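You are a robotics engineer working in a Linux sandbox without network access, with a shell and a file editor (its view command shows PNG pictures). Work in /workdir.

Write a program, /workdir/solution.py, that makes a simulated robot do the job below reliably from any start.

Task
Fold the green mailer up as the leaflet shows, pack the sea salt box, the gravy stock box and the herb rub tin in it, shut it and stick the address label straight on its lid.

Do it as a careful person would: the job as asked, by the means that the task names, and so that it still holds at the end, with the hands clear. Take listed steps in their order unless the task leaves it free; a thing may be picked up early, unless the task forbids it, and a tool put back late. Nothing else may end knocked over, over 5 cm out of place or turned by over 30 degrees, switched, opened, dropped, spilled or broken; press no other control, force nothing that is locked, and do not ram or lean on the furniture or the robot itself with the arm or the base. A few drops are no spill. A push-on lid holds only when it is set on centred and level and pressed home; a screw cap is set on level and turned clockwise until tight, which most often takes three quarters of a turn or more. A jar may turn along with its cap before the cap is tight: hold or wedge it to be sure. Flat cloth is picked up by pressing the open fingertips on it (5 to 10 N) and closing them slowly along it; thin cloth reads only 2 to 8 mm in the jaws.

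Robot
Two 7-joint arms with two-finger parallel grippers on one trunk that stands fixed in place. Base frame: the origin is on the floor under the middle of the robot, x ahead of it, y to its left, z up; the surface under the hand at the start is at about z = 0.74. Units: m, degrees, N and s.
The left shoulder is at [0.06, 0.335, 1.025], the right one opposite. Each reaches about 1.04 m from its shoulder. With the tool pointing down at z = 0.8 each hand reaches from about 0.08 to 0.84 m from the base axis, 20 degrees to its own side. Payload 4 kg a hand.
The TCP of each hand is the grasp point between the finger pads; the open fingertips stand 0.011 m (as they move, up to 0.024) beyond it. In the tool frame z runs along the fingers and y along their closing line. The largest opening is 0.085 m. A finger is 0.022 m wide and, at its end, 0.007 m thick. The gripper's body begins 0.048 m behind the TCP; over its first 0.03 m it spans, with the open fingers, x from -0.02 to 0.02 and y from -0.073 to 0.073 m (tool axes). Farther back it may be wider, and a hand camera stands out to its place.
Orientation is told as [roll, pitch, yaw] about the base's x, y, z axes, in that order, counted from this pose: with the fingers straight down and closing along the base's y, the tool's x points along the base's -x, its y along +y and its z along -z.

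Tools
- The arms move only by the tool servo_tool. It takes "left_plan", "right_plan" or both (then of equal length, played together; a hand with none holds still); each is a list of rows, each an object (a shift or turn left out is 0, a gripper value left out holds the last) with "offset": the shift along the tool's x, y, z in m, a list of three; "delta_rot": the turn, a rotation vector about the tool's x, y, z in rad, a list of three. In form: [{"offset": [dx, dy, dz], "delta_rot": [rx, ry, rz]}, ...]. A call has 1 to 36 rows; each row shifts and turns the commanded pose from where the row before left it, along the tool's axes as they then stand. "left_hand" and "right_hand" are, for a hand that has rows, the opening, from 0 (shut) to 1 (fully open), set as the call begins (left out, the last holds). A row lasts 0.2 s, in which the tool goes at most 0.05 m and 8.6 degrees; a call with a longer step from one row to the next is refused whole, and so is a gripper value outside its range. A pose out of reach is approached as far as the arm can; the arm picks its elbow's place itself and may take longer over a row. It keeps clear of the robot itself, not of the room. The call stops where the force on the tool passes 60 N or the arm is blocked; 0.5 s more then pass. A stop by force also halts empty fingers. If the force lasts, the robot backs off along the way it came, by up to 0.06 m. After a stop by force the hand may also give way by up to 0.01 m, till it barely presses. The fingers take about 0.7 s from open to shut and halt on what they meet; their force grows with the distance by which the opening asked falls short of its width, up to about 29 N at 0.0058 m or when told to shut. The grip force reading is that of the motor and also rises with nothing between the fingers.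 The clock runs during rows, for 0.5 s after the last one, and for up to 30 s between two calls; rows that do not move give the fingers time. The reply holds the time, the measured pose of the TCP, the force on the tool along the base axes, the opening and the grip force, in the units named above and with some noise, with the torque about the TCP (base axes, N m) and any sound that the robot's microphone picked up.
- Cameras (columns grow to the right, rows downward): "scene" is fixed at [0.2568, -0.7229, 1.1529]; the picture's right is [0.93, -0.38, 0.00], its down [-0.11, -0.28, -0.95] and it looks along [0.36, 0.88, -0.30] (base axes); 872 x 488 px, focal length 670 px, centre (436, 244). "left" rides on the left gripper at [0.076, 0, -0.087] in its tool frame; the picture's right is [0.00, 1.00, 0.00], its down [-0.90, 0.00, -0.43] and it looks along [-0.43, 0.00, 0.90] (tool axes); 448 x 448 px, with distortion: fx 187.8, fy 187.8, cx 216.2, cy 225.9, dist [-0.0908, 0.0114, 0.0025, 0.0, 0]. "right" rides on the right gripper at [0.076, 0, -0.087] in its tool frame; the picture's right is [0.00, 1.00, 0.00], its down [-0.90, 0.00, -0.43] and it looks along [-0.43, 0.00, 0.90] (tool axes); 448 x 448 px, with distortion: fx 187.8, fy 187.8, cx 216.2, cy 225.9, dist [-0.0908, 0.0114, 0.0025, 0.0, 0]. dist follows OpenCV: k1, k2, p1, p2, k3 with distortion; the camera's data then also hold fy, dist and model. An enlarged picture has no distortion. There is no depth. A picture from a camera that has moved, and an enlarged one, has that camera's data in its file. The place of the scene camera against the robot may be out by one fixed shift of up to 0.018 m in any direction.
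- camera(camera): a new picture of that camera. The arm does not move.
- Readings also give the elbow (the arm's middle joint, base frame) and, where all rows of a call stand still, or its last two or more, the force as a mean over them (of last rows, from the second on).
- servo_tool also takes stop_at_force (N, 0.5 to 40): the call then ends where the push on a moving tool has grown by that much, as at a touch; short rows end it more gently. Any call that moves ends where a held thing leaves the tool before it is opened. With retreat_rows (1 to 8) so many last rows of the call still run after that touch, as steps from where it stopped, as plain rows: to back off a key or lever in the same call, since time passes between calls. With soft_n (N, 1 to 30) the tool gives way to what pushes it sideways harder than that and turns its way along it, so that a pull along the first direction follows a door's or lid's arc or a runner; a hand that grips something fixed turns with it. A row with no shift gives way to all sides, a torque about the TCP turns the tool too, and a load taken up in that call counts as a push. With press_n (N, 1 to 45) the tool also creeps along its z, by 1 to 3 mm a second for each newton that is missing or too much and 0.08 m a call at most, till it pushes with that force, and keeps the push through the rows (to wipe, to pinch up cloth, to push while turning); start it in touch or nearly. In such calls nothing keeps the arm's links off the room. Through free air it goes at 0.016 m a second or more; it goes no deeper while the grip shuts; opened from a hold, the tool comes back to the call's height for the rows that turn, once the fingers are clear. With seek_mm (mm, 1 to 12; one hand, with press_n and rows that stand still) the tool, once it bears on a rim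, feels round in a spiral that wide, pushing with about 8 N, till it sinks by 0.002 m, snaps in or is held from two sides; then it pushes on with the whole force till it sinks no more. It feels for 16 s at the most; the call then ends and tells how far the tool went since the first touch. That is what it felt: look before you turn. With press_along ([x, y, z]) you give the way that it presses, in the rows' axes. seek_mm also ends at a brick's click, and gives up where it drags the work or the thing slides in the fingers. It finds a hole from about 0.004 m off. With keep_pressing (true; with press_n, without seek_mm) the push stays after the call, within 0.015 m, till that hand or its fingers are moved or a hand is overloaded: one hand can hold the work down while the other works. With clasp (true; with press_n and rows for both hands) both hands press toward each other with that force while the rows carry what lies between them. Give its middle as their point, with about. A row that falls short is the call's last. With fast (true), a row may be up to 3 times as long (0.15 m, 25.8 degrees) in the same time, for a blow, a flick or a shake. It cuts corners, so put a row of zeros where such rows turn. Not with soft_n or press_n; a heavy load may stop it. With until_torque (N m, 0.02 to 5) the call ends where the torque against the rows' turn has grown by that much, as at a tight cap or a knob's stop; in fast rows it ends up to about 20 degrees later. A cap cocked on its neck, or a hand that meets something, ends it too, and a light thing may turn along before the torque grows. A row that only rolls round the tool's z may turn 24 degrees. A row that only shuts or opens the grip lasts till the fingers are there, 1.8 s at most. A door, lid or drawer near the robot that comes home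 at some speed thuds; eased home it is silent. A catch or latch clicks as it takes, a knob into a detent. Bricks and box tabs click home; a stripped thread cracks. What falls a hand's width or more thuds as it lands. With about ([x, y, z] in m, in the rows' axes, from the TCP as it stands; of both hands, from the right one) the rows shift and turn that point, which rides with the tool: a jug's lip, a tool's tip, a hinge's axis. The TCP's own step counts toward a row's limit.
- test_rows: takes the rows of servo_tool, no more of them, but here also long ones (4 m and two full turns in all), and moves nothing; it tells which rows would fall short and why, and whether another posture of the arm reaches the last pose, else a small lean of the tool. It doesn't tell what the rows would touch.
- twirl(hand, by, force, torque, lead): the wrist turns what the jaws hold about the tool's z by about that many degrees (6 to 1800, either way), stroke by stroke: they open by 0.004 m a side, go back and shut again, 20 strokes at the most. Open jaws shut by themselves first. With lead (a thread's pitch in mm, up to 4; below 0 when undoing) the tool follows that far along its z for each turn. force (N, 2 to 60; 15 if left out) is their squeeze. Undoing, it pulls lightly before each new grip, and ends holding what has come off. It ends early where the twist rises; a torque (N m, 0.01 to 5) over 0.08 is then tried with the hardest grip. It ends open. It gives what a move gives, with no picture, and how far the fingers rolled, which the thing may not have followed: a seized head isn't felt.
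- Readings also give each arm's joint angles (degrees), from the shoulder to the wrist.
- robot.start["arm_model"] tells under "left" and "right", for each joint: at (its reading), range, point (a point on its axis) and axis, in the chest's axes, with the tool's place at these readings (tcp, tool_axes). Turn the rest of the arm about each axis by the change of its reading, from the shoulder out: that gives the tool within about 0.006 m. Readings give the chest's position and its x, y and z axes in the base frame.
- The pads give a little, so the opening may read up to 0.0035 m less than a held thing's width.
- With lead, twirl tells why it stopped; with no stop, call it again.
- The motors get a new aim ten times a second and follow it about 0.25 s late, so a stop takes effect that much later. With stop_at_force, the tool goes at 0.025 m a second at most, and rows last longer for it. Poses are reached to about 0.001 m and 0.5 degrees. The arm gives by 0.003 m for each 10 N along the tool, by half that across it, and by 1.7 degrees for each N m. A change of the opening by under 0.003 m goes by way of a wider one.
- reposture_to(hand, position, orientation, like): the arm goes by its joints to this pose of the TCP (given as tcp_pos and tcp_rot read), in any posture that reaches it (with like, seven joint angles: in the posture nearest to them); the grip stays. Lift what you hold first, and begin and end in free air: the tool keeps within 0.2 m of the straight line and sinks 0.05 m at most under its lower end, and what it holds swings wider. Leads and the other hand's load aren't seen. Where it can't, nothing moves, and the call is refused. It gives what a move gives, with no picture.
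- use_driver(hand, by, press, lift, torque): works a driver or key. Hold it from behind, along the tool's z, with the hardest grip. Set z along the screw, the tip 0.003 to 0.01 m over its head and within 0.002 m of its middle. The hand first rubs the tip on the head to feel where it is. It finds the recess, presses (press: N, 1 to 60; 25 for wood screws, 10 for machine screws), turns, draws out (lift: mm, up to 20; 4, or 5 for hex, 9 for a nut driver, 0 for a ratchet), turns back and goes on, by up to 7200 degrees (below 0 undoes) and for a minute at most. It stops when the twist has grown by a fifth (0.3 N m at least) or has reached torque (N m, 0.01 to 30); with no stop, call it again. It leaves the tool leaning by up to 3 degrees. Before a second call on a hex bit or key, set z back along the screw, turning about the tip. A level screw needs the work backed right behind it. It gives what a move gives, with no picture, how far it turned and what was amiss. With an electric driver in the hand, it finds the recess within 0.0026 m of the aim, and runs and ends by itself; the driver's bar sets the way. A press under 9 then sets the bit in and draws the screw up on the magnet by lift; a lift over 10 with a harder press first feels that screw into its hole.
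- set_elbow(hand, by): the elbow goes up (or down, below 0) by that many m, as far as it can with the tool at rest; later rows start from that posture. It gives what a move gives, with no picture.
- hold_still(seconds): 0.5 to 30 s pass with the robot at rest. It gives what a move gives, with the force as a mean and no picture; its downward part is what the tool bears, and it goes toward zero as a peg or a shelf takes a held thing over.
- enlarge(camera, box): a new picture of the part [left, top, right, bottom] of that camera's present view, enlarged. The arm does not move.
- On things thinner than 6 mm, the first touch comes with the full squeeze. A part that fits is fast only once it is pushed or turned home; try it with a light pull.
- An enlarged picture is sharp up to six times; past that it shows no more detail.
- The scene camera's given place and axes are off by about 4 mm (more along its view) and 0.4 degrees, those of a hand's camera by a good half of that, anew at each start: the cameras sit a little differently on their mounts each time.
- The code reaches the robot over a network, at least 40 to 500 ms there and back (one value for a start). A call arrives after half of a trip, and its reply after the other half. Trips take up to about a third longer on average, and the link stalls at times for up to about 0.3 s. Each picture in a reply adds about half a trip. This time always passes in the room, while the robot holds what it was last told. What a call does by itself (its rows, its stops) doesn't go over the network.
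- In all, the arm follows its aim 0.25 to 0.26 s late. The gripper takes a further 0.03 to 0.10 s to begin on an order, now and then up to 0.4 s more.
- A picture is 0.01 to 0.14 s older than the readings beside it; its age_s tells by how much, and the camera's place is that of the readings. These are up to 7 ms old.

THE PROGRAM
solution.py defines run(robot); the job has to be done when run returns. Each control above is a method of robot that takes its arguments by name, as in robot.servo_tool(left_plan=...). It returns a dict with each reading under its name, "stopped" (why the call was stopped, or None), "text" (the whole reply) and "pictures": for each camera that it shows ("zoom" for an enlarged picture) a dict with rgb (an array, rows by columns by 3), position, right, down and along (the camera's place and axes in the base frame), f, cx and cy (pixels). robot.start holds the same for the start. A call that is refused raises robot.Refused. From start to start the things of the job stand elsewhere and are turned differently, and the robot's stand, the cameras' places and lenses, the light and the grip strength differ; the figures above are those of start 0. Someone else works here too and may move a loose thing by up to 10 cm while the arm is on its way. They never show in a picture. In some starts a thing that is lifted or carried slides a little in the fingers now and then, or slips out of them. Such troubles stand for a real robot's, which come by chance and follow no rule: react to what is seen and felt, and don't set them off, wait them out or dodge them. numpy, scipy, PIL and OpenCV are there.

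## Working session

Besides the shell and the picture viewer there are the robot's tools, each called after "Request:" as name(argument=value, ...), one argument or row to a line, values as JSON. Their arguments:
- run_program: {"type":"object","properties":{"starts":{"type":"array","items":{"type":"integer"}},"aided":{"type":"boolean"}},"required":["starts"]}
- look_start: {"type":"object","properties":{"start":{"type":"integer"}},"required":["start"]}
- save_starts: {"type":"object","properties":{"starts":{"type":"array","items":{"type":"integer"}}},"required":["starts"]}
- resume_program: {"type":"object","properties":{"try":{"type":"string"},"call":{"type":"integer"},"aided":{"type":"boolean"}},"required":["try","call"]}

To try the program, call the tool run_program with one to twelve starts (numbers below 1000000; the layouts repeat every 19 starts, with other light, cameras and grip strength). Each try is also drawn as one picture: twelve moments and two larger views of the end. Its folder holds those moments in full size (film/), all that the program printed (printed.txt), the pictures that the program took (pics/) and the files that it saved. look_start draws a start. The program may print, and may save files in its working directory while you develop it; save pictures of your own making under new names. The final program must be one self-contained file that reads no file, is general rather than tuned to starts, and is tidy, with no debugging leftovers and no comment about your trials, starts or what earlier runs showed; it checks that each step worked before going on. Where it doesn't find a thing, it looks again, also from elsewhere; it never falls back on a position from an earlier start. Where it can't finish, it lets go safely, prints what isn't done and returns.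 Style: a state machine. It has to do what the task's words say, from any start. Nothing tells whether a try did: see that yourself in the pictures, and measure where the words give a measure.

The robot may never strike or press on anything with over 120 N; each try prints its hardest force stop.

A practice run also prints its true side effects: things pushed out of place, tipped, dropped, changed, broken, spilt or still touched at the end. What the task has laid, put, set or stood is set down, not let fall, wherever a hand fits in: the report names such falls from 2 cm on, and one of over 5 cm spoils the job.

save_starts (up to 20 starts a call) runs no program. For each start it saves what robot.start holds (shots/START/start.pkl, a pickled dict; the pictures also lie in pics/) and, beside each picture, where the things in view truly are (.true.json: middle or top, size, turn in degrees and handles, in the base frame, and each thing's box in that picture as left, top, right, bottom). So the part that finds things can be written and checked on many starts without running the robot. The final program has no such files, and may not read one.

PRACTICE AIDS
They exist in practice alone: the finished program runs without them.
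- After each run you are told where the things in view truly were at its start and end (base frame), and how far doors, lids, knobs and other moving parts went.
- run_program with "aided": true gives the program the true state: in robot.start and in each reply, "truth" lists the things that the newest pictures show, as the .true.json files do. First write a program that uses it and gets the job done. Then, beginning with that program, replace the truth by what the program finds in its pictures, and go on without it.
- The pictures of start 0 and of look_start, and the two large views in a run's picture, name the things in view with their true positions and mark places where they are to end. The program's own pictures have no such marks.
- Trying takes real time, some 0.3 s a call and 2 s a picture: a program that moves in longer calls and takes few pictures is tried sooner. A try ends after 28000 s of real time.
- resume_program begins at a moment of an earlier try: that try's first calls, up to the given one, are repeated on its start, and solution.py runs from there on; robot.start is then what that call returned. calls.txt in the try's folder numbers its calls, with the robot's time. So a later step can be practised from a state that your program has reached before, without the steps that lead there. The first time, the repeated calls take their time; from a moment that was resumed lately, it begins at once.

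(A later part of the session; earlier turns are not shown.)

Request:
run_program(
  starts=[260,261,262,263,264,265,266,267,268,269,270,271],
  aided=true,
)

```text
start 260: the program ran to its end; ended at 786 s after 470 calls; force stops 0; side effects: none; picture: runs/082_start260/film.png
truly, at the start (base frame, m): green mailer middle [0.424, 0.156, 0.741], turned -104.0 degrees; sea salt box middle [0.6, 0.409, 0.749], turned -17.0 degrees; green mailer inside top [0.428, 0.155, 0.743], turned -104.0 degrees; gravy stock box middle [0.607, 0.312, 0.748], turned 93.0 degrees; herb rub tin middle [0.51, 0.481, 0.749], turned -93.0 degrees; address label middle [0.596, -0.207, 0.815], turned -67.0 degrees; green mailer right wall top middle [0.383, -0.014, 0.741], turned to 0.0 degrees (shut 90.0, open 0.0); green mailer right outer wall middle [0.392, 0.025, 0.741], turned to -0.0 degrees (shut 90.0, open 0.0); green mailer right inner wall middle [0.374, -0.052, 0.741], turned to 0.0 degrees (shut 90.0, open 0.0); green mailer right front ear middle [0.304, 0.06, 0.741], turned to -0.0 degrees (shut 90.0, open 0.0); green mailer right back ear middle [0.487, 0.016, 0.741], turned to 0.0 degrees (shut 90.0, open 0.0); green mailer front wall middle [0.331, 0.178, 0.741], turned to -0.0 degrees (shut 90.0, open 0.0); green mailer back wall middle [0.517, 0.134, 0.741], turned to -0.0 degrees (shut 90.0, open 0.0); green mailer right lid wing middle [0.581, 0.001, 0.741], turned to 0.0 degrees (shut 90.0, open 0.0); green mailer lid middle [0.608, 0.112, 0.741], turned to -0.0 degrees (shut 90.0, open 0.0); green mailer left inner wall middle [0.474, 0.364, 0.741], turned to 0.0 degrees (shut 90.0, open 0.0)
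truly, at the end (base frame, m): green mailer middle [0.389, 0.146, 0.741], turned -76.0 degrees; address label middle [0.399, 0.117, 0.814], turned -76.0 degrees; green mailer left wall top middle [0.366, 0.238, 0.815], turned to 81.5 degrees (shut 90.0, open 0.0); green mailer lid middle [0.39, 0.146, 0.812], turned to 91.4 degrees (shut 90.0, open 0.0); green mailer back wall middle [0.446, 0.16, 0.778], turned to 90.9 degrees (shut 90.0, open 0.0); green mailer left inner wall middle [0.367, 0.235, 0.78], turned to 97.9 degrees (shut 90.0, open 0.0); green mailer left outer wall middle [0.366, 0.242, 0.778], turned to 89.7 degrees (shut 90.0, open 0.0); label feeder middle [0.63, -0.193, 0.777], turned -67.0 degrees; green mailer right wall top middle [0.413, 0.054, 0.815], turned to 81.2 degrees (shut 90.0, open 0.0); green mailer right outer wall middle [0.413, 0.05, 0.778], turned to 89.7 degrees (shut 90.0, open 0.0); green mailer front wall middle [0.332, 0.132, 0.778], turned to 89.2 degrees (shut 90.0, open 0.0); green mailer right inner wall middle [0.412, 0.057, 0.78], turned to 98.2 degrees (shut 90.0, open 0.0)
truly, parts that move: green mailer right wall top turns from 90 (shut) to 0 (open) degrees: 0 at the start, 0 to 99.5 on the way, 81.2 at the end; green mailer right outer wall turns from 90 (shut) to 0 (open) degrees: -0 at the start, -0 to 90.3 on the way, 89.7 at the end; green mailer right inner wall turns from 90 (shut) to 0 (open) degrees: 0 at the start, 0 to 110.8 on the way, 98.2 at the end; green mailer right front ear turns from 90 (shut) to 0 (open) degrees: -0 at the start, -45.6 to 166 on the way, 89.5 at the end; green mailer right back ear turns from 90 (shut) to 0 (open) degrees: 0 at the start, -75.1 to 169.5 on the way, 89.5 at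 the end; green mailer front wall turns from 90 (shut) to 0 (open) degrees: -0 at the start, -0 to 154.2 on the way, 89.2 at the end; green mailer back wall turns from 90 (shut) to 0 (open) degrees: -0 at the start, -0 to 161.9 on the way, 90.9 at the end; green mailer right lid wing turns from 90 (shut) to 0 (open) degrees: 0 at the start, 0 to 171.8 on the way, 89.2 at the end
The mailer is folded, packed, shut and labelled.

start 261: the program ran to its end; ended at 836 s after 465 calls; force stops 0; side effects: none; picture: runs/082_start261/film.png
truly, at the start (base frame, m): green mailer middle [0.437, 0.085, 0.741], turned -84.0 degrees; sea salt box middle [0.411, 0.441, 0.749], turned 136.0 degrees; green mailer inside top [0.441, 0.085, 0.743], turned -84.0 degrees; gravy stock box middle [0.713, 0.315, 0.748], turned -171.0 degrees; herb rub tin middle [0.633, 0.386, 0.749], turned 92.0 degrees; address label middle [0.58, -0.266, 0.815], turned -85.0 degrees; green mailer right front ear middle [0.357, -0.046, 0.741], turned to -0.0 degrees (shut 90.0, open 0.0); green mailer right outer wall middle [0.452, -0.05, 0.741], turned to -0.0 degrees (shut 90.0, open 0.0); green mailer front wall middle [0.343, 0.074, 0.741], turned to -0.0 degrees (shut 90.0, open 0.0); green mailer right wall top middle [0.456, -0.089, 0.741], turned to 0.0 degrees (shut 90.0, open 0.0); green mailer right inner wall middle [0.461, -0.128, 0.741], turned to 0.0 degrees (shut 90.0, open 0.0); green mailer right back ear middle [0.544, -0.026, 0.741], turned to 0.0 degrees (shut 90.0, open 0.0); green mailer back wall middle [0.532, 0.095, 0.741], turned to -0.0 degrees (shut 90.0, open 0.0); green mailer left inner wall middle [0.414, 0.297, 0.741], turned to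 0.0 degrees (shut 90.0, open 0.0); green mailer left wall top middle [0.418, 0.258, 0.741], turned to 0.0 degrees (shut 90.0, open 0.0); green mailer left front ear middle [0.33, 0.195, 0.741], turned to -0.0 degrees (shut 90.0, open 0.0)
truly, at the end (base frame, m): green mailer middle [0.444, 0.103, 0.741], turned -87.0 degrees; address label middle [0.446, 0.074, 0.814], turned -88.0 degrees; green mailer left wall top middle [0.438, 0.198, 0.815], turned to 84.4 degrees (shut 90.0, open 0.0); green mailer left lid wing middle [0.44, 0.19, 0.785], turned to 89.3 degrees (shut 90.0, open 0.0); green mailer left outer wall middle [0.438, 0.201, 0.778], turned to 89.7 degrees (shut 90.0, open 0.0); green mailer left inner wall middle [0.438, 0.194, 0.779], turned to 95.0 degrees (shut 90.0, open 0.0); green mailer right wall top middle [0.449, 0.008, 0.815], turned to 86.3 degrees (shut 90.0, open 0.0); green mailer lid middle [0.444, 0.103, 0.812], turned to 91.4 degrees (shut 90.0, open 0.0); green mailer back wall middle [0.502, 0.106, 0.778], turned to 90.9 degrees (shut 90.0, open 0.0); label feeder middle [0.617, -0.263, 0.777], turned -85.0 degrees; green mailer right lid wing middle [0.45, 0.016, 0.785], turned to 89.4 degrees (shut 90.0, open 0.0); green mailer right outer wall middle [0.449, 0.005, 0.778], turned to 89.6 degrees (shut 90.0, open 0.0); green mailer right inner wall middle [0.449, 0.012, 0.779], turned to 93.2 degrees (shut 90.0, open 0.0); green mailer front wall middle [0.384, 0.1, 0.778], turned to 89.2 degrees (shut 90.0, open 0.0)
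truly, parts that move: green mailer right front ear turns from 90 (shut) to 0 (open) degrees: -0 at the start, -40.5 to 168.2 on the way, 89.5 at the end; green mailer right outer wall turns from 90 (shut) to 0 (open) degrees: -0 at the start, -0 to 90.3 on the way, 89.6 at the end; green mailer front wall turns from 90 (shut) to 0 (open) degrees: -0 at the start, -0 to 152.7 on the way, 89.2 at the end; green mailer right wall top turns from 90 (shut) to 0 (open) degrees: 0 at the start, 0 to 99.6 on the way, 86.3 at the end; green mailer right inner wall turns from 90 (shut) to 0 (open) degrees: 0 at the start, 0 to 111.4 on the way, 93.2 at the end; green mailer right back ear turns from 90 (shut) to 0 (open) degrees: 0 at the start, -75.8 to 164.5 on the way, 89.5 at the end; green mailer back wall turns from 90 (shut) to 0 (open) degrees: -0 at the start, -0 to 162.1 on the way, 90.9 at the end; green mailer left inner wall turns from 90 (shut) to 0 (open) degrees: 0 at the start, 0 to 102.2 on the way, 95 at the end
The mailer is folded, packed, shut and labelled.

start 262: the program ran to its end; ended at 1162 s after 545 calls; force stops 0; side effects: none; picture: runs/082_start262/film.png
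truly, at the start (base frame, m): green mailer middle [0.491, 0.055, 0.741], turned -78.0 degrees; sea salt box middle [0.466, 0.453, 0.749], turned 35.0 degrees; green mailer inside top [0.495, 0.056, 0.743], turned -78.0 degrees; gravy stock box middle [0.615, 0.319, 0.748], turned -159.0 degrees; herb rub tin middle [0.768, 0.376, 0.749], turned -111.0 degrees; address label middle [0.647, -0.315, 0.815], turned -107.0 degrees; green mailer front wall middle [0.398, 0.036, 0.741], turned to -0.0 degrees (shut 90.0, open 0.0); green mailer right front ear middle [0.423, -0.083, 0.741], turned to -0.0 degrees (shut 90.0, open 0.0); green mailer left inner wall middle [0.448, 0.265, 0.741], turned to 0.0 degrees (shut 90.0, open 0.0); green mailer right outer wall middle [0.518, -0.077, 0.741], turned to -0.0 degrees (shut 90.0, open 0.0); green mailer left wall top middle [0.456, 0.226, 0.741], turned to 0.0 degrees (shut 90.0, open 0.0); green mailer left front ear middle [0.374, 0.155, 0.741], turned to -0.0 degrees (shut 90.0, open 0.0); green mailer right wall top middle [0.526, -0.116, 0.741], turned to 0.0 degrees (shut 90.0, open 0.0); green mailer left outer wall middle [0.464, 0.187, 0.741], turned to -0.0 degrees (shut 90.0, open 0.0); green mailer right inner wall middle [0.534, -0.155, 0.741], turned to 0.0 degrees (shut 90.0, open 0.0); green mailer left back ear middle [0.559, 0.193, 0.741], turned to 0.0 degrees (shut 90.0, open 0.0)
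truly, at the end (base frame, m): green mailer middle [0.416, 0.045, 0.741], turned -114.0 degrees; address label middle [0.647, -0.315, 0.815], turned -107.0 degrees; green mailer right wall top middle [0.377, -0.042, 0.815], turned to 86.0 degrees (shut 90.0, open 0.0); green mailer left wall top middle [0.456, 0.132, 0.815], turned to 85.3 degrees (shut 90.0, open 0.0); green mailer right lid wing middle [0.376, -0.033, 0.799], turned to 89.0 degrees (shut 90.0, open 0.0); green mailer left lid wing middle [0.449, 0.126, 0.799], turned to 89.0 degrees (shut 90.0, open 0.0); green mailer right outer wall middle [0.375, -0.045, 0.778], turned to 89.6 degrees (shut 90.0, open 0.0); green mailer left outer wall middle [0.457, 0.135, 0.778], turned to 89.6 degrees (shut 90.0, open 0.0); green mailer right inner wall middle [0.378, -0.038, 0.779], turned to 93.4 degrees (shut 90.0, open 0.0); green mailer lid middle [0.417, 0.045, 0.826], turned to 77.9 degrees (shut 90.0, open 0.0); green mailer tuck flap middle [0.365, 0.068, 0.803], turned to 99.5 degrees (shut 90.0, open 0.0); green mailer front wall middle [0.362, 0.07, 0.778], turned to 88.6 degrees (shut 90.0, open 0.0); green mailer back wall middle [0.469, 0.021, 0.778], turned to 91.0 degrees (shut 90.0, open 0.0); label feeder middle [0.683, -0.326, 0.777], turned -107.0 degrees
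truly, parts that move: green mailer front wall turns from 90 (shut) to 0 (open) degrees: -0 at the start, -0 to 154.6 on the way, 88.6 at the end; green mailer right front ear turns from 90 (shut) to 0 (open) degrees: -0 at the start, -47.3 to 166 on the way, 89.5 at the end; green mailer left inner wall turns from 90 (shut) to 0 (open) degrees: 0 at the start, 0 to 110.3 on the way, 94.1 at the end; green mailer right outer wall turns from 90 (shut) to 0 (open) degrees: -0 at the start, -0 to 90.3 on the way, 89.6 at the end; green mailer left wall top turns from 90 (shut) to 0 (open) degrees: 0 at the start, -0.5 to 99.8 on the way, 85.3 at the end; green mailer left front ear turns from 90 (shut) to 0 (open) degrees: -0 at the start, -47.3 to 169.8 on the way, 89.5 at the end; green mailer right wall top turns from 90 (shut) to 0 (open) degrees: 0 at the start, 0 to 99.8 on the way, 86 at the end; green mailer left outer wall turns from 90 (shut) to 0 (open) degrees: -0 at the start, -0 to 90.4 on the way, 89.6 at the end
Could not shut the lid: the crease of the lid stands at 77 degrees.
Could not shut the lid: the tuck flap is not in the hand.
Could not shut the lid: the tuck flap is not in the hand.
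Could not shut the lid: the tuck flap is not in the hand.
Could not shut the lid: the tuck flap is not in the hand.
Could not shut the lid: the right hand could not reach its aim.
Could not shut the lid: the right hand could not reach its aim.
Not done: shut the lid; bring the mailer within reach of the label; peel the label; lay the label on the lid; press the label down.

start 263: the program ran to its end; ended at 757 s after 458 calls; force stops 0; side effects: none; picture: runs/082_start263/film.png
truly, at the start (base frame, m): green mailer middle [0.518, 0.01, 0.741], turned -94.0 degrees; sea salt box middle [0.378, 0.234, 0.749], turned -21.0 degrees; green mailer inside top [0.522, 0.01, 0.743], turned -94.0 degrees; gravy stock box middle [0.689, 0.361, 0.748], turned 57.0 degrees; herb rub tin middle [0.572, 0.444, 0.749], turned 95.0 degrees; address label middle [0.551, -0.327, 0.815], turned -123.0 degrees; green mailer right front ear middle [0.417, -0.106, 0.741], turned to -0.0 degrees (shut 90.0, open 0.0); green mailer right outer wall middle [0.51, -0.125, 0.741], turned to -0.0 degrees (shut 90.0, open 0.0); green mailer right wall top middle [0.507, -0.165, 0.741], turned to 0.0 degrees (shut 90.0, open 0.0); green mailer front wall middle [0.423, 0.016, 0.741], turned to -0.0 degrees (shut 90.0, open 0.0); green mailer right inner wall middle [0.505, -0.204, 0.741], turned to 0.0 degrees (shut 90.0, open 0.0); green mailer right back ear middle [0.605, -0.117, 0.741], turned to 0.0 degrees (shut 90.0, open 0.0); green mailer back wall middle [0.614, 0.004, 0.741], turned to -0.0 degrees (shut 90.0, open 0.0); green mailer left front ear middle [0.432, 0.137, 0.741], turned to -0.0 degrees (shut 90.0, open 0.0); green mailer left outer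 wall middle [0.526, 0.145, 0.741], turned to -0.0 degrees (shut 90.0, open 0.0); green mailer left inner wall middle [0.531, 0.224, 0.741], turned to 0.0 degrees (shut 90.0, open 0.0)
truly, at the end (base frame, m): green mailer middle [0.443, 0.049, 0.741], turned -88.0 degrees; address label middle [0.447, 0.019, 0.814], turned -87.0 degrees; green mailer right wall top middle [0.447, -0.046, 0.815], turned to 83.3 degrees (shut 90.0, open 0.0); green mailer left wall top middle [0.439, 0.144, 0.815], turned to 80.8 degrees (shut 90.0, open 0.0); green mailer right lid wing middle [0.448, -0.039, 0.785], turned to 89.2 degrees (shut 90.0, open 0.0); green mailer right outer wall middle [0.447, -0.05, 0.778], turned to 89.7 degrees (shut 90.0, open 0.0); green mailer right inner wall middle [0.447, -0.043, 0.779], turned to 96.1 degrees (shut 90.0, open 0.0); green mailer left lid wing middle [0.441, 0.136, 0.785], turned to 89.2 degrees (shut 90.0, open 0.0); green mailer left outer wall middle [0.439, 0.147, 0.778], turned to 89.7 degrees (shut 90.0, open 0.0); green mailer left inner wall middle [0.44, 0.14, 0.78], turned to 98.6 degrees (shut 90.0, open 0.0); green mailer lid middle [0.443, 0.049, 0.812], turned to 91.3 degrees (shut 90.0, open 0.0); green mailer back wall middle [0.501, 0.051, 0.778], turned to 91.0 degrees (shut 90.0, open 0.0); label feeder middle [0.582, -0.347, 0.777], turned -123.0 degrees; green mailer front wall middle [0.384, 0.046, 0.778], turned to 89.2 degrees (shut 90.0, open 0.0)
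truly, parts that move: green mailer right front ear turns from 90 (shut) to 0 (open) degrees: -0 at the start, -46.6 to 167 on the way, 89.5 at the end; green mailer right outer wall turns from 90 (shut) to 0 (open) degrees: -0 at the start, -0 to 90.5 on the way, 89.7 at the end; green mailer right wall top turns from 90 (shut) to 0 (open) degrees: 0 at the start, 0 to 99.7 on the way, 83.3 at the end; green mailer front wall turns from 90 (shut) to 0 (open) degrees: -0 at the start, -0 to 154.5 on the way, 89.2 at the end; green mailer right inner wall turns from 90 (shut) to 0 (open) degrees: 0 at the start, 0 to 112 on the way, 96.1 at the end; green mailer right back ear turns from 90 (shut) to 0 (open) degrees: 0 at the start, -75.8 to 167.9 on the way, 89.5 at the end; green mailer back wall turns from 90 (shut) to 0 (open) degrees: -0 at the start, -0 to 162.2 on the way, 91 at the end; green mailer left front ear turns from 90 (shut) to 0 (open) degrees: -0 at the start, -46.6 to 171.1 on the way, 89.5 at the end
The mailer is folded, packed, shut and labelled.

start 264: the program ran to its end; ended at 790 s after 488 calls; force stops 0; side effects: none; picture: runs/082_start264/film.png
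truly, at the start (base frame, m): green mailer middle [0.431, -0.027, 0.741], turned -106.0 degrees; sea salt box middle [0.462, 0.327, 0.749], turned 31.0 degrees; green mailer inside top [0.435, -0.028, 0.743], turned -106.0 degrees; gravy stock box middle [0.622, 0.177, 0.748], turned 160.0 degrees; herb rub tin middle [0.685, 0.289, 0.749], turned -159.0 degrees; address label middle [0.59, -0.462, 0.815], turned -80.0 degrees; green mailer right back ear middle [0.489, -0.17, 0.741], turned to 0.0 degrees (shut 90.0, open 0.0); green mailer right lid wing middle [0.582, -0.189, 0.741], turned to 0.0 degrees (shut 90.0, open 0.0); green mailer back wall middle [0.523, -0.053, 0.741], turned to -0.0 degrees (shut 90.0, open 0.0); green mailer lid middle [0.614, -0.079, 0.741], turned to -0.0 degrees (shut 90.0, open 0.0); green mailer right outer wall middle [0.394, -0.157, 0.741], turned to -0.0 degrees (shut 90.0, open 0.0); green mailer right wall top middle [0.383, -0.195, 0.741], turned to 0.0 degrees (shut 90.0, open 0.0); green mailer left inner wall middle [0.49, 0.179, 0.741], turned to 0.0 degrees (shut 90.0, open 0.0); green mailer tuck flap middle [0.7, -0.104, 0.741], turned to -0.0 degrees (shut 90.0, open 0.0); green mailer left wall top middle [0.479, 0.141, 0.741], turned to 0.0 degrees (shut 90.0, open 0.0); green mailer right inner wall middle [0.373, -0.233, 0.741], turned to 0.0 degrees (shut 90.0, open 0.0)
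truly, at the end (base frame, m): green mailer middle [0.441, 0.025, 0.741], turned -60.0 degrees; address label middle [0.456, 0.001, 0.814], turned -61.0 degrees; green mailer right wall top middle [0.488, -0.057, 0.815], turned to 84.6 degrees (shut 90.0, open 0.0); green mailer right lid wing middle [0.486, -0.05, 0.785], turned to 89.2 degrees (shut 90.0, open 0.0); green mailer right outer wall middle [0.49, -0.06, 0.778], turned to 89.6 degrees (shut 90.0, open 0.0); green mailer right inner wall middle [0.487, -0.054, 0.779], turned to 94.8 degrees (shut 90.0, open 0.0); green mailer lid middle [0.442, 0.026, 0.812], turned to 91.3 degrees (shut 90.0, open 0.0); green mailer left wall top middle [0.394, 0.108, 0.815], turned to 81.2 degrees (shut 90.0, open 0.0); green mailer front wall middle [0.39, -0.004, 0.778], turned to 89.2 degrees (shut 90.0, open 0.0); green mailer left lid wing middle [0.4, 0.102, 0.785], turned to 89.2 degrees (shut 90.0, open 0.0); green mailer left outer wall middle [0.393, 0.111, 0.778], turned to 89.7 degrees (shut 90.0, open 0.0); green mailer left inner wall middle [0.396, 0.105, 0.78], turned to 98.2 degrees (shut 90.0, open 0.0); green mailer back wall middle [0.492, 0.054, 0.778], turned to 91.0 degrees (shut 90.0, open 0.0); label feeder middle [0.627, -0.456, 0.777], turned -80.0 degrees
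truly, parts that move: green mailer right back ear turns from 90 (shut) to 0 (open) degrees: 0 at the start, -75.5 to 167.8 on the way, 89.5 at the end; green mailer right lid wing turns from 90 (shut) to 0 (open) degrees: 0 at the start, 0 to 171.4 on the way, 89.2 at the end; green mailer back wall turns from 90 (shut) to 0 (open) degrees: -0 at the start, -0 to 162.1 on the way, 91 at the end; green mailer lid turns from 90 (shut) to 0 (open) degrees: -0 at the start, -19.9 to 91.3 on the way, 91.3 at the end; green mailer right outer wall turns from 90 (shut) to 0 (open) degrees: -0 at the start, -0 to 90.3 on the way, 89.6 at the end; green mailer right wall top turns from 90 (shut) to 0 (open) degrees: 0 at the start, 0 to 100 on the way, 84.6 at the end; green mailer left inner wall turns from 90 (shut) to 0 (open) degrees: 0 at the start, 0 to 110.2 on the way, 98.2 at the end; green mailer tuck flap turns from 90 (shut) to 0 (open) degrees: -0 at the start, -1.8 to 117.7 on the way, 88.4 at the end
The mailer is folded, packed, shut and labelled.

start 265: the program ran to its end; ended at 911 s after 455 calls; force stops 0; side effects: none; picture: runs/082_start265/film.png
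truly, at the start (base frame, m): green mailer middle [0.43, 0.027, 0.741], turned -79.0 degrees; sea salt box middle [0.586, 0.306, 0.749], turned 106.0 degrees; green mailer inside top [0.434, 0.028, 0.743], turned -79.0 degrees; gravy stock box middle [0.355, 0.345, 0.748], turned -8.0 degrees; herb rub tin middle [0.443, 0.452, 0.749], turned 105.0 degrees; address label middle [0.554, -0.369, 0.815], turned -98.0 degrees; green mailer front wall middle [0.336, 0.01, 0.741], turned to -0.0 degrees (shut 90.0, open 0.0); green mailer right front ear middle [0.36, -0.11, 0.741], turned to -0.0 degrees (shut 90.0, open 0.0); green mailer right outer wall middle [0.455, -0.106, 0.741], turned to -0.0 degrees (shut 90.0, open 0.0); green mailer right wall top middle [0.462, -0.145, 0.741], turned to 0.0 degrees (shut 90.0, open 0.0); green mailer back wall middle [0.524, 0.045, 0.741], turned to -0.0 degrees (shut 90.0, open 0.0); green mailer left front ear middle [0.315, 0.129, 0.741], turned to -0.0 degrees (shut 90.0, open 0.0); green mailer right back ear middle [0.545, -0.075, 0.741], turned to 0.0 degrees (shut 90.0, open 0.0); green mailer left outer wall middle [0.405, 0.16, 0.741], turned to -0.0 degrees (shut 90.0, open 0.0); green mailer right inner wall middle [0.469, -0.183, 0.741], turned to 0.0 degrees (shut 90.0, open 0.0); green mailer left wall top middle [0.398, 0.199, 0.741], turned to 0.0 degrees (shut 90.0, open 0.0)
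truly, at the end (base frame, m): green mailer middle [0.393, 0.049, 0.741], turned -87.0 degrees; address label middle [0.396, 0.018, 0.814], turned -87.0 degrees; green mailer right wall top middle [0.399, -0.046, 0.815], turned to 85.3 degrees (shut 90.0, open 0.0); green mailer left wall top middle [0.387, 0.144, 0.815], turned to 85.9 degrees (shut 90.0, open 0.0); green mailer right lid wing middle [0.4, -0.038, 0.785], turned to 89.5 degrees (shut 90.0, open 0.0); green mailer right outer wall middle [0.399, -0.049, 0.778], turned to 89.6 degrees (shut 90.0, open 0.0); green mailer right inner wall middle [0.399, -0.042, 0.779], turned to 94.2 degrees (shut 90.0, open 0.0); green mailer left lid wing middle [0.389, 0.136, 0.785], turned to 90.1 degrees (shut 90.0, open 0.0); green mailer left outer wall middle [0.387, 0.147, 0.778], turned to 89.6 degrees (shut 90.0, open 0.0); green mailer left inner wall middle [0.388, 0.14, 0.779], turned to 93.5 degrees (shut 90.0, open 0.0); green mailer lid middle [0.394, 0.049, 0.812], turned to 91.4 degrees (shut 90.0, open 0.0); green mailer back wall middle [0.451, 0.052, 0.778], turned to 90.9 degrees (shut 90.0, open 0.0); label feeder middle [0.591, -0.375, 0.777], turned -98.0 degrees; green mailer front wall middle [0.334, 0.045, 0.778], turned to 89.3 degrees (shut 90.0, open 0.0)
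truly, parts that move: green mailer front wall turns from 90 (shut) to 0 (open) degrees: -0 at the start, -0 to 156.2 on the way, 89.3 at the end; green mailer right front ear turns from 90 (shut) to 0 (open) degrees: -0 at the start, -53.2 to 168.7 on the way, 89.5 at the end; green mailer right outer wall turns from 90 (shut) to 0 (open) degrees: -0 at the start, -0 to 90.3 on the way, 89.6 at the end; green mailer right wall top turns from 90 (shut) to 0 (open) degrees: 0 at the start, 0 to 99.2 on the way, 85.3 at the end; green mailer back wall turns from 90 (shut) to 0 (open) degrees: -0 at the start, -0 to 162.2 on the way, 90.9 at the end; green mailer left front ear turns from 90 (shut) to 0 (open) degrees: -0 at the start, -53.2 to 168.2 on the way, 89.5 at the end; green mailer right back ear turns from 90 (shut) to 0 (open) degrees: 0 at the start, -76.2 to 167.9 on the way, 89.5 at the end; green mailer left outer wall turns from 90 (shut) to 0 (open) degrees: -0 at the start, -0 to 90.3 on the way, 89.6 at the end
The mailer is folded, packed, shut and labelled.

start 266: the program ran to its end; ended at 1232 s after 558 calls; force stops 0; side effects: none; picture: runs/082_start266/film.png
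truly, at the start (base frame, m): green mailer middle [0.474, 0.119, 0.741], turned -81.0 degrees; sea salt box middle [0.483, 0.575, 0.749], turned -89.0 degrees; green mailer inside top [0.478, 0.119, 0.743], turned -81.0 degrees; gravy stock box middle [0.614, 0.458, 0.748], turned 16.0 degrees; herb rub tin middle [0.524, 0.415, 0.749], turned 77.0 degrees; address label middle [0.693, -0.25, 0.815], turned -96.0 degrees; green mailer right front ear middle [0.401, -0.016, 0.741], turned to -0.0 degrees (shut 90.0, open 0.0); green mailer front wall middle [0.38, 0.103, 0.741], turned to -0.0 degrees (shut 90.0, open 0.0); green mailer right outer wall middle [0.496, -0.015, 0.741], turned to -0.0 degrees (shut 90.0, open 0.0); green mailer right wall top middle [0.502, -0.054, 0.741], turned to 0.0 degrees (shut 90.0, open 0.0); green mailer right inner wall middle [0.508, -0.093, 0.741], turned to 0.0 degrees (shut 90.0, open 0.0); green mailer left front ear middle [0.362, 0.223, 0.741], turned to -0.0 degrees (shut 90.0, open 0.0); green mailer left inner wall middle [0.44, 0.33, 0.741], turned to 0.0 degrees (shut 90.0, open 0.0); green mailer right back ear middle [0.586, 0.014, 0.741], turned to 0.0 degrees (shut 90.0, open 0.0); green mailer back wall middle [0.569, 0.134, 0.741], turned to -0.0 degrees (shut 90.0, open 0.0); green mailer left wall top middle [0.446, 0.291, 0.741], turned to 0.0 degrees (shut 90.0, open 0.0)
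truly, at the end (base frame, m): green mailer middle [0.43, 0.07, 0.741], turned -109.0 degrees; address label middle [0.693, -0.25, 0.815], turned -96.0 degrees; green mailer left wall top middle [0.461, 0.16, 0.814], turned to 90.5 degrees (shut 90.0, open 0.0); green mailer right wall top middle [0.399, -0.02, 0.815], turned to 88.3 degrees (shut 90.0, open 0.0); green mailer left lid wing middle [0.456, 0.154, 0.796], turned to 89.0 degrees (shut 90.0, open 0.0); green mailer left outer wall middle [0.462, 0.164, 0.778], turned to 89.6 degrees (shut 90.0, open 0.0); green mailer right lid wing middle [0.399, -0.011, 0.796], turned to 89.0 degrees (shut 90.0, open 0.0); green mailer right outer wall middle [0.398, -0.023, 0.778], turned to 89.6 degrees (shut 90.0, open 0.0); green mailer right inner wall middle [0.4, -0.016, 0.779], turned to 91.1 degrees (shut 90.0, open 0.0); green mailer lid middle [0.431, 0.07, 0.823], turned to 80.3 degrees (shut 90.0, open 0.0); green mailer tuck flap middle [0.377, 0.089, 0.799], turned to 98.0 degrees (shut 90.0, open 0.0); green mailer front wall middle [0.374, 0.09, 0.778], turned to 89.0 degrees (shut 90.0, open 0.0); green mailer back wall middle [0.485, 0.051, 0.778], turned to 91.0 degrees (shut 90.0, open 0.0); label feeder middle [0.73, -0.254, 0.777], turned -96.0 degrees
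truly, parts that move: green mailer right front ear turns from 90 (shut) to 0 (open) degrees: -0 at the start, -43.5 to 166.4 on the way, 89.5 at the end; green mailer front wall turns from 90 (shut) to 0 (open) degrees: -0 at the start, -0 to 153.5 on the way, 89 at the end; green mailer right outer wall turns from 90 (shut) to 0 (open) degrees: -0 at the start, -0 to 90.5 on the way, 89.6 at the end; green mailer right wall top turns from 90 (shut) to 0 (open) degrees: 0 at the start, 0 to 99.4 on the way, 88.3 at the end; green mailer right inner wall turns from 90 (shut) to 0 (open) degrees: 0 at the start, 0 to 111.4 on the way, 91.1 at the end; green mailer left front ear turns from 90 (shut) to 0 (open) degrees: -0 at the start, -43.5 to 172 on the way, 90.1 at the end; green mailer left inner wall turns from 90 (shut) to 0 (open) degrees: 0 at the start, 0 to 112.3 on the way, 89 at the end; green mailer right back ear turns from 90 (shut) to 0 (open) degrees: 0 at the start, -75.7 to 166.1 on the way, 89.5 at the end
Could not shut the lid: the crease of the lid stands at 77 degrees.
Could not shut the lid: the tuck flap is not in the hand.
Could not shut the lid: the tuck flap is not in the hand.
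Could not shut the lid: the tuck flap is not in the hand.
Could not shut the lid: the right hand could not reach its aim.
Could not shut the lid: the right hand could not reach its aim.
Could not shut the lid: the right hand could not reach its aim.
Not done: shut the lid; bring the mailer within reach of the label; peel the label; lay the label on the lid; press the label down.

start 267: the program ran to its end; ended at 858 s after 475 calls; force stops 0; side effects: none; picture: runs/082_start267/film.png
truly, at the start (base frame, m): green mailer middle [0.569, 0.026, 0.741], turned -122.0 degrees; sea salt box middle [0.58, 0.273, 0.749], turned 98.0 degrees; green mailer inside top [0.573, 0.024, 0.743], turned -122.0 degrees; gravy stock box middle [0.56, 0.386, 0.748], turned 72.0 degrees; herb rub tin middle [0.879, 0.314, 0.749], turned 19.0 degrees; address label middle [0.599, -0.37, 0.815], turned -56.0 degrees; green mailer right inner wall middle [0.456, -0.156, 0.741], turned to 0.0 degrees (shut 90.0, open 0.0); green mailer right wall top middle [0.477, -0.123, 0.741], turned to 0.0 degrees (shut 90.0, open 0.0); green mailer right back ear middle [0.585, -0.127, 0.741], turned to 0.0 degrees (shut 90.0, open 0.0); green mailer right outer wall middle [0.498, -0.089, 0.741], turned to -0.0 degrees (shut 90.0, open 0.0); label feeder middle [0.629, -0.349, 0.777], turned -56.0 degrees; green mailer left front ear middle [0.553, 0.178, 0.741], turned to -0.0 degrees (shut 90.0, open 0.0); green mailer right lid wing middle [0.67, -0.171, 0.741], turned to 0.0 degrees (shut 90.0, open 0.0); green mailer right front ear middle [0.425, -0.028, 0.741], turned to -0.0 degrees (shut 90.0, open 0.0); green mailer left inner wall middle [0.682,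 0.207, 0.741], turned to 0.0 degrees (shut 90.0, open 0.0); green mailer back wall middle [0.65, -0.025, 0.741], turned to -0.0 degrees (shut 90.0, open 0.0)
truly, at the end (base frame, m): green mailer middle [0.56, 0.049, 0.741], turned -75.0 degrees; address label middle [0.568, 0.021, 0.814], turned -76.0 degrees; green mailer left wall top middle [0.536, 0.141, 0.815], turned to 80.9 degrees (shut 90.0, open 0.0); green mailer right wall top middle [0.585, -0.043, 0.815], turned to 82.6 degrees (shut 90.0, open 0.0); green mailer left lid wing middle [0.539, 0.134, 0.785], turned to 89.2 degrees (shut 90.0, open 0.0); green mailer left outer wall middle [0.535, 0.145, 0.778], turned to 89.7 degrees (shut 90.0, open 0.0); green mailer right lid wing middle [0.584, -0.035, 0.785], turned to 89.2 degrees (shut 90.0, open 0.0); green mailer left inner wall middle [0.537, 0.138, 0.78], turned to 98.5 degrees (shut 90.0, open 0.0); green mailer right outer wall middle [0.586, -0.046, 0.778], turned to 89.7 degrees (shut 90.0, open 0.0); green mailer right inner wall middle [0.584, -0.039, 0.779], turned to 96.8 degrees (shut 90.0, open 0.0); green mailer lid middle [0.561, 0.049, 0.812], turned to 91.3 degrees (shut 90.0, open 0.0); green mailer front wall middle [0.503, 0.034, 0.778], turned to 89.0 degrees (shut 90.0, open 0.0); green mailer back wall middle [0.617, 0.065, 0.778], turned to 91.0 degrees (shut 90.0, open 0.0); label feeder middle [0.629, -0.349, 0.777], turned -56.0 degrees
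truly, parts that move: green mailer right inner wall turns from 90 (shut) to 0 (open) degrees: 0 at the start, 0 to 110 on the way, 96.8 at the end; green mailer right wall top turns from 90 (shut) to 0 (open) degrees: 0 at the start, 0 to 99.6 on the way, 82.6 at the end; green mailer right back ear turns from 90 (shut) to 0 (open) degrees: 0 at the start, -73.3 to 168.6 on the way, 89.5 at the end; green mailer right outer wall turns from 90 (shut) to 0 (open) degrees: -0 at the start, -0 to 90.4 on the way, 89.7 at the end; green mailer left front ear turns from 90 (shut) to 0 (open) degrees: -0 at the start, -38.5 to 169.7 on the way, 89.5 at the end; green mailer right lid wing turns from 90 (shut) to 0 (open) degrees: 0 at the start, 0 to 171.4 on the way, 89.2 at the end; green mailer right front ear turns from 90 (shut) to 0 (open) degrees: -0 at the start, -38.5 to 164.7 on the way, 89.5 at the end; green mailer left inner wall turns from 90 (shut) to 0 (open) degrees: 0 at the start, 0 to 109.4 on the way, 98.5 at the end
The mailer is folded, packed, shut and labelled.

start 268: the program ran to its end; ended at 747 s after 460 calls; force stops 0; side effects: none; picture: runs/082_start268/film.png
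truly, at the start (base frame, m): green mailer middle [0.391, 0.046, 0.741], turned -69.0 degrees; sea salt box middle [0.394, 0.42, 0.749], turned 15.0 degrees; green mailer inside top [0.394, 0.047, 0.743], turned -69.0 degrees; gravy stock box middle [0.493, 0.38, 0.748], turned 147.0 degrees; herb rub tin middle [0.619, 0.333, 0.749], turned -29.0 degrees; address label middle [0.637, -0.264, 0.815], turned -84.0 degrees; green mailer right outer wall middle [0.44, -0.08, 0.741], turned to -0.0 degrees (shut 90.0, open 0.0); green mailer right back ear middle [0.523, -0.033, 0.741], turned to 0.0 degrees (shut 90.0, open 0.0); green mailer right wall top middle [0.454, -0.117, 0.741], turned to 0.0 degrees (shut 90.0, open 0.0); green mailer right inner wall middle [0.469, -0.153, 0.741], turned to 0.0 degrees (shut 90.0, open 0.0); green mailer right front ear middle [0.347, -0.101, 0.741], turned to -0.0 degrees (shut 90.0, open 0.0); green mailer back wall middle [0.48, 0.081, 0.741], turned to -0.0 degrees (shut 90.0, open 0.0); green mailer right lid wing middle [0.609, 0.008, 0.741], turned to 0.0 degrees (shut 90.0, open 0.0); green mailer front wall middle [0.302, 0.011, 0.741], turned to -0.0 degrees (shut 90.0, open 0.0); green mailer lid middle [0.567, 0.115, 0.741], turned to -0.0 degrees (shut 90.0, open 0.0); green mailer left back ear middle [0.434, 0.193, 0.741], turned to 0.0 degrees (shut 90.0, open 0.0)
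truly, at the end (base frame, m): green mailer middle [0.39, 0.051, 0.741], turned -76.0 degrees; address label middle [0.4, 0.021, 0.814], turned -72.0 degrees; green mailer right wall top middle [0.414, -0.042, 0.815], turned to 89.3 degrees (shut 90.0, open 0.0); green mailer left wall top middle [0.366, 0.143, 0.815], turned to 81.4 degrees (shut 90.0, open 0.0); green mailer right lid wing middle [0.413, -0.034, 0.785], turned to 89.2 degrees (shut 90.0, open 0.0); green mailer right outer wall middle [0.415, -0.045, 0.778], turned to 89.6 degrees (shut 90.0, open 0.0); green mailer right inner wall middle [0.413, -0.038, 0.779], turned to 90.1 degrees (shut 90.0, open 0.0); green mailer left lid wing middle [0.37, 0.136, 0.785], turned to 89.2 degrees (shut 90.0, open 0.0); green mailer left outer wall middle [0.365, 0.146, 0.778], turned to 89.7 degrees (shut 90.0, open 0.0); green mailer left inner wall middle [0.367, 0.139, 0.78], turned to 98.0 degrees (shut 90.0, open 0.0); green mailer lid middle [0.39, 0.051, 0.812], turned to 91.3 degrees (shut 90.0, open 0.0); green mailer back wall middle [0.447, 0.065, 0.778], turned to 91.0 degrees (shut 90.0, open 0.0); label feeder middle [0.674, -0.26, 0.777], turned -84.0 degrees; green mailer front wall middle [0.332, 0.036, 0.778], turned to 89.2 degrees (shut 90.0, open 0.0)
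truly, parts that move: green mailer right outer wall turns from 90 (shut) to 0 (open) degrees: -0 at the start, -0 to 90.3 on the way, 89.6 at the end; green mailer right back ear turns from 90 (shut) to 0 (open) degrees: 0 at the start, -76.4 to 168.6 on the way, 89.5 at the end; green mailer right wall top turns from 90 (shut) to 0 (open) degrees: 0 at the start, 0 to 99.3 on the way, 89.3 at the end; green mailer right inner wall turns from 90 (shut) to 0 (open) degrees: 0 at the start, 0 to 110.8 on the way, 90.1 at the end; green mailer right front ear turns from 90 (shut) to 0 (open) degrees: -0 at the start, -46.1 to 165.5 on the way, 89.5 at the end; green mailer back wall turns from 90 (shut) to 0 (open) degrees: -0 at the start, -0 to 162.3 on the way, 91 at the end; green mailer right lid wing turns from 90 (shut) to 0 (open) degrees: 0 at the start, 0 to 170 on the way, 89.2 at the end; green mailer front wall turns from 90 (shut) to 0 (open) degrees: -0 at the start, -0 to 154.3 on the way, 89.2 at the end
The mailer is folded, packed, shut and labelled.

start 269: the program ran to its end; ended at 1270 s after 628 calls; force stops 0; side effects: none; picture: runs/082_start269/film.png
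truly, at the start (base frame, m): green mailer middle [0.528, 0.033, 0.741], turned -89.0 degrees; sea salt box middle [0.39, 0.292, 0.749], turned -86.0 degrees; green mailer inside top [0.532, 0.033, 0.743], turned -89.0 degrees; gravy stock box middle [0.488, 0.372, 0.748], turned 174.0 degrees; herb rub tin middle [0.386, 0.44, 0.749], turned -158.0 degrees; address label middle [0.587, -0.286, 0.815], turned -96.0 degrees; green mailer right front ear middle [0.435, -0.089, 0.741], turned to -0.0 degrees (shut 90.0, open 0.0); green mailer right outer wall middle [0.529, -0.102, 0.741], turned to -0.0 degrees (shut 90.0, open 0.0); green mailer front wall middle [0.432, 0.033, 0.741], turned to -0.0 degrees (shut 90.0, open 0.0); green mailer right wall top middle [0.529, -0.141, 0.741], turned to 0.0 degrees (shut 90.0, open 0.0); green mailer right inner wall middle [0.53, -0.181, 0.741], turned to 0.0 degrees (shut 90.0, open 0.0); green mailer right back ear middle [0.623, -0.087, 0.741], turned to 0.0 degrees (shut 90.0, open 0.0); green mailer back wall middle [0.623, 0.034, 0.741], turned to -0.0 degrees (shut 90.0, open 0.0); green mailer left inner wall middle [0.526, 0.247, 0.741], turned to 0.0 degrees (shut 90.0, open 0.0); green mailer left front ear middle [0.432, 0.154, 0.741], turned to -0.0 degrees (shut 90.0, open 0.0); green mailer left wall top middle [0.526, 0.208, 0.741], turned to 0.0 degrees (shut 90.0, open 0.0)
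truly, at the end (base frame, m): green mailer middle [0.412, 0.089, 0.741], turned -107.0 degrees; gravy stock box middle [0.419, 0.107, 0.751], turned 166.0 degrees; herb rub tin middle [0.424, 0.058, 0.752], turned -86.0 degrees; address label middle [0.587, -0.286, 0.815], turned -96.0 degrees; green mailer right wall top middle [0.384, -0.002, 0.815], turned to 84.6 degrees (shut 90.0, open 0.0); green mailer left wall top middle [0.44, 0.18, 0.815], turned to 87.5 degrees (shut 90.0, open 0.0); green mailer right lid wing middle [0.383, 0.006, 0.798], turned to 89.2 degrees (shut 90.0, open 0.0); green mailer left lid wing middle [0.434, 0.173, 0.799], turned to 89.0 degrees (shut 90.0, open 0.0); green mailer right outer wall middle [0.383, -0.005, 0.778], turned to 89.6 degrees (shut 90.0, open 0.0); green mailer left outer wall middle [0.441, 0.183, 0.778], turned to 89.6 degrees (shut 90.0, open 0.0); green mailer left front ear middle [0.408, 0.189, 0.777], turned to 89.5 degrees (shut 90.0, open 0.0); green mailer right inner wall middle [0.385, 0.001, 0.779], turned to 94.8 degrees (shut 90.0, open 0.0); green mailer left inner wall middle [0.439, 0.176, 0.779], turned to 91.9 degrees (shut 90.0, open 0.0); green mailer lid middle [0.413, 0.088, 0.825], turned to 78.2 degrees (shut 90.0, open 0.0); green mailer tuck flap middle [0.359, 0.105, 0.803], turned to 99.4 degrees (shut 90.0, open 0.0); green mailer front wall middle [0.355, 0.106, 0.778], turned to 88.9 degrees (shut 90.0, open 0.0)
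truly, parts that move: green mailer right front ear turns from 90 (shut) to 0 (open) degrees: -0 at the start, -39 to 167.3 on the way, 89.5 at the end; green mailer right outer wall turns from 90 (shut) to 0 (open) degrees: -0 at the start, -0 to 90.3 on the way, 89.6 at the end; green mailer front wall turns from 90 (shut) to 0 (open) degrees: -0 at the start, -0 to 152.2 on the way, 88.9 at the end; green mailer right wall top turns from 90 (shut) to 0 (open) degrees: 0 at the start, 0 to 99.1 on the way, 84.6 at the end; green mailer right inner wall turns from 90 (shut) to 0 (open) degrees: 0 at the start, 0 to 110.9 on the way, 94.8 at the end; green mailer right back ear turns from 90 (shut) to 0 (open) degrees: 0 at the start, -75.9 to 167.2 on the way, 89.5 at the end; green mailer back wall turns from 90 (shut) to 0 (open) degrees: -0 at the start, -0 to 162.1 on the way, 91 at the end; green mailer left inner wall turns from 90 (shut) to 0 (open) degrees: 0 at the start, 0 to 110.9 on the way, 91.9 at the end
Could not pack the gravy stock box: the gravy stock box slipped out of the hand.
Could not shut the lid: the crease of the lid stands at 78 degrees.
Could not shut the lid: the tuck flap is not in the hand.
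Could not shut the lid: the tuck flap is not in the hand.
Could not shut the lid: the tuck flap is not in the hand.
Could not shut the lid: the right hand could not reach its aim.
Could not shut the lid: the right hand could not reach its aim.
Could not shut the lid: the right hand could not reach its aim.
Not done: shut the lid; bring the mailer within reach of the label; peel the label; lay the label on the lid; press the label down.

start 270: the program ran to its end; ended at 819 s after 515 calls; force stops 0; side effects: none; picture: runs/082_start270/film.png
truly, at the start (base frame, m): green mailer middle [0.52, 0.013, 0.741], turned -88.0 degrees; sea salt box middle [0.458, 0.334, 0.749], turned -66.0 degrees; green mailer inside top [0.524, 0.013, 0.743], turned -88.0 degrees; gravy stock box middle [0.584, 0.317, 0.748], turned -162.0 degrees; herb rub tin middle [0.677, 0.42, 0.749], turned -176.0 degrees; address label middle [0.627, -0.317, 0.815], turned -104.0 degrees; green mailer right front ear middle [0.431, -0.112, 0.741], turned to -0.0 degrees (shut 90.0, open 0.0); green mailer right outer wall middle [0.526, -0.122, 0.741], turned to -0.0 degrees (shut 90.0, open 0.0); green mailer front wall middle [0.425, 0.009, 0.741], turned to -0.0 degrees (shut 90.0, open 0.0); green mailer right wall top middle [0.527, -0.162, 0.741], turned to 0.0 degrees (shut 90.0, open 0.0); green mailer left inner wall middle [0.511, 0.227, 0.741], turned to 0.0 degrees (shut 90.0, open 0.0); green mailer right inner wall middle [0.529, -0.201, 0.741], turned to 0.0 degrees (shut 90.0, open 0.0); green mailer left wall top middle [0.513, 0.188, 0.741], turned to 0.0 degrees (shut 90.0, open 0.0); green mailer right back ear middle [0.619, -0.104, 0.741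], turned to 0.0 degrees (shut 90.0, open 0.0); green mailer left outer wall middle [0.514, 0.148, 0.741], turned to -0.0 degrees (shut 90.0, open 0.0); green mailer left front ear middle [0.421, 0.13, 0.741], turned to -0.0 degrees (shut 90.0, open 0.0)
truly, at the end (base frame, m): green mailer middle [0.446, 0.054, 0.741], turned -87.0 degrees; sea salt box middle [0.448, 0.113, 0.752], turned 3.0 degrees; gravy stock box middle [0.45, 0.055, 0.751], turned -177.0 degrees; address label middle [0.451, 0.02, 0.814], turned -87.0 degrees; green mailer right wall top middle [0.451, -0.042, 0.815], turned to 86.5 degrees (shut 90.0, open 0.0); green mailer left wall top middle [0.442, 0.149, 0.815], turned to 82.2 degrees (shut 90.0, open 0.0); green mailer right lid wing middle [0.458, -0.033, 0.785], turned to 89.2 degrees (shut 90.0, open 0.0); green mailer right outer wall middle [0.451, -0.045, 0.778], turned to 89.6 degrees (shut 90.0, open 0.0); green mailer right inner wall middle [0.451, -0.038, 0.779], turned to 92.9 degrees (shut 90.0, open 0.0); green mailer left back ear middle [0.477, 0.15, 0.778], turned to 89.5 degrees (shut 90.0, open 0.0); green mailer left lid wing middle [0.45, 0.141, 0.785], turned to 89.2 degrees (shut 90.0, open 0.0); green mailer left outer wall middle [0.442, 0.152, 0.778], turned to 89.7 degrees (shut 90.0, open 0.0); green mailer left inner wall middle [0.442, 0.145, 0.779], turned to 97.2 degrees (shut 90.0, open 0.0); green mailer right front ear middle [0.418, -0.043, 0.777], turned to 89.5 degrees (shut 90.0, open 0.0); green mailer lid middle [0.453, 0.054, 0.812], turned to 96.0 degrees (shut 90.0, open 0.0); green mailer back wall middle [0.508, 0.056, 0.778], turned to 86.2 degrees (shut 90.0, open 0.0)
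truly, parts that move: green mailer right front ear turns from 90 (shut) to 0 (open) degrees: -0 at the start, -46.4 to 165.7 on the way, 89.5 at the end; green mailer right outer wall turns from 90 (shut) to 0 (open) degrees: -0 at the start, -0 to 90.3 on the way, 89.6 at the end; green mailer front wall turns from 90 (shut) to 0 (open) degrees: -0 at the start, -0 to 154.4 on the way, 89.5 at the end; green mailer right wall top turns from 90 (shut) to 0 (open) degrees: 0 at the start, 0 to 99.4 on the way, 86.5 at the end; green mailer left inner wall turns from 90 (shut) to 0 (open) degrees: 0 at the start, 0 to 103 on the way, 97.2 at the end; green mailer right inner wall turns from 90 (shut) to 0 (open) degrees: 0 at the start, 0 to 110.6 on the way, 92.9 at the end; green mailer left wall top turns from 90 (shut) to 0 (open) degrees: 0 at the start, -0.6 to 100.1 on the way, 82.2 at the end; green mailer right back ear turns from 90 (shut) to 0 (open) degrees: 0 at the start, -74.9 to 167.3 on the way, 89.5 at the end
Could not pack the gravy stock box: the gravy stock box slipped out of the hand.
The mailer is folded, packed, shut and labelled.

start 271: the program ran to its end; ended at 1154 s after 593 calls; force stops 0; side effects: none; picture: runs/082_start271/film.png
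truly, at the start (base frame, m): green mailer middle [0.585, 0.111, 0.741], turned 117.0 degrees; sea salt box middle [0.405, 0.52, 0.749], turned 82.0 degrees; green mailer inside top [0.581, 0.11, 0.743], turned 117.0 degrees; gravy stock box middle [0.425, 0.409, 0.748], turned 94.0 degrees; herb rub tin middle [0.538, 0.444, 0.749], turned 37.0 degrees; address label middle [0.494, -0.283, 0.815], turned -63.0 degrees; green mailer tuck flap middle [0.336, -0.016, 0.741], turned to -0.0 degrees (shut 90.0, open 0.0); green mailer lid middle [0.416, 0.025, 0.741], turned to -0.0 degrees (shut 90.0, open 0.0); green mailer left lid wing middle [0.468, -0.077, 0.741], turned to 0.0 degrees (shut 90.0, open 0.0); green mailer right lid wing middle [0.364, 0.127, 0.741], turned to 0.0 degrees (shut 90.0, open 0.0); green mailer back wall middle [0.5, 0.068, 0.741], turned to -0.0 degrees (shut 90.0, open 0.0); green mailer left back ear middle [0.556, -0.04, 0.741], turned to 0.0 degrees (shut 90.0, open 0.0); green mailer right back ear middle [0.446, 0.177, 0.741], turned to 0.0 degrees (shut 90.0, open 0.0); label feeder middle [0.527, -0.266, 0.777], turned -63.0 degrees; green mailer left outer wall middle [0.646, -0.009, 0.741], turned to -0.0 degrees (shut 90.0, open 0.0); green mailer left wall top middle [0.665, -0.044, 0.741], turned to 0.0 degrees (shut 90.0, open 0.0)
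truly, at the end (base frame, m): green mailer middle [0.421, 0.129, 0.741], turned -99.0 degrees; gravy stock box middle [0.422, 0.135, 0.751], turned 171.0 degrees; herb rub tin middle [0.432, 0.086, 0.752], turned 117.0 degrees; address label middle [0.494, -0.283, 0.815], turned -63.0 degrees; green mailer left wall top middle [0.436, 0.223, 0.815], turned to 87.5 degrees (shut 90.0, open 0.0); green mailer right wall top middle [0.406, 0.034, 0.815], turned to 85.3 degrees (shut 90.0, open 0.0); green mailer right lid wing middle [0.403, 0.043, 0.803], turned to 89.6 degrees (shut 90.0, open 0.0); green mailer left lid wing middle [0.43, 0.215, 0.803], turned to 91.0 degrees (shut 90.0, open 0.0); green mailer left outer wall middle [0.436, 0.226, 0.778], turned to 89.6 degrees (shut 90.0, open 0.0); green mailer right outer wall middle [0.405, 0.031, 0.778], turned to 89.6 degrees (shut 90.0, open 0.0); green mailer left front ear middle [0.403, 0.228, 0.777], turned to 89.5 degrees (shut 90.0, open 0.0); green mailer right inner wall middle [0.406, 0.038, 0.779], turned to 94.1 degrees (shut 90.0, open 0.0); label feeder middle [0.527, -0.266, 0.777], turned -63.0 degrees; green mailer lid middle [0.423, 0.128, 0.83], turned to 73.7 degrees (shut 90.0, open 0.0); green mailer tuck flap middle [0.367, 0.137, 0.812], turned to 101.7 degrees (shut 90.0, open 0.0); green mailer front wall middle [0.362, 0.138, 0.778], turned to 88.6 degrees (shut 90.0, open 0.0)
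truly, parts that move: green mailer tuck flap turns from 90 (shut) to 0 (open) degrees: -0 at the start, -0 to 117.1 on the way, 101.7 at the end; green mailer lid turns from 90 (shut) to 0 (open) degrees: -0 at the start, -18.9 to 78.9 on the way, 73.7 at the end; green mailer left lid wing turns from 90 (shut) to 0 (open) degrees: 0 at the start, -9.6 to 171.5 on the way, 91 at the end; green mailer right lid wing turns from 90 (shut) to 0 (open) degrees: 0 at the start, 0 to 172 on the way, 89.6 at the end; green mailer back wall turns from 90 (shut) to 0 (open) degrees: -0 at the start, -0 to 162.2 on the way, 90.9 at the end; green mailer left back ear turns from 90 (shut) to 0 (open) degrees: 0 at the start, -75.6 to 161.7 on the way, 89.5 at the end; green mailer right back ear turns from 90 (shut) to 0 (open) degrees: 0 at the start, -75.6 to 166 on the way, 89.5 at the end; green mailer left outer wall turns from 90 (shut) to 0 (open) degrees: -0 at the start, -0.2 to 90.4 on the way, 89.6 at the end
Could not shut the lid: the crease of the lid stands at 78 degrees.
Could not shut the lid: the tuck flap is not in the hand.
Could not shut the lid: the arm was stopped: stopped in row 2 (right hand): the arm was blocked (upper arm on something outside); the commanded pose is now the measured one.
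Could not shut the lid: the arm was stopped: stopped in row 2 (right hand): the arm was blocked (upper arm on something outside); the commanded pose is now the measured one.
Could not shut the lid: the tuck flap is not in the hand.
Could not shut the lid: the tuck flap is not in the hand.
Could not shut the lid: the arm was stopped: stopped in row 3 (right hand): the arm was blocked (upper arm on something outside); the commanded pose is now the measured one.
Not done: shut the lid; bring the mailer within reach of the label; peel the label; lay the label on the lid; press the label down.
```

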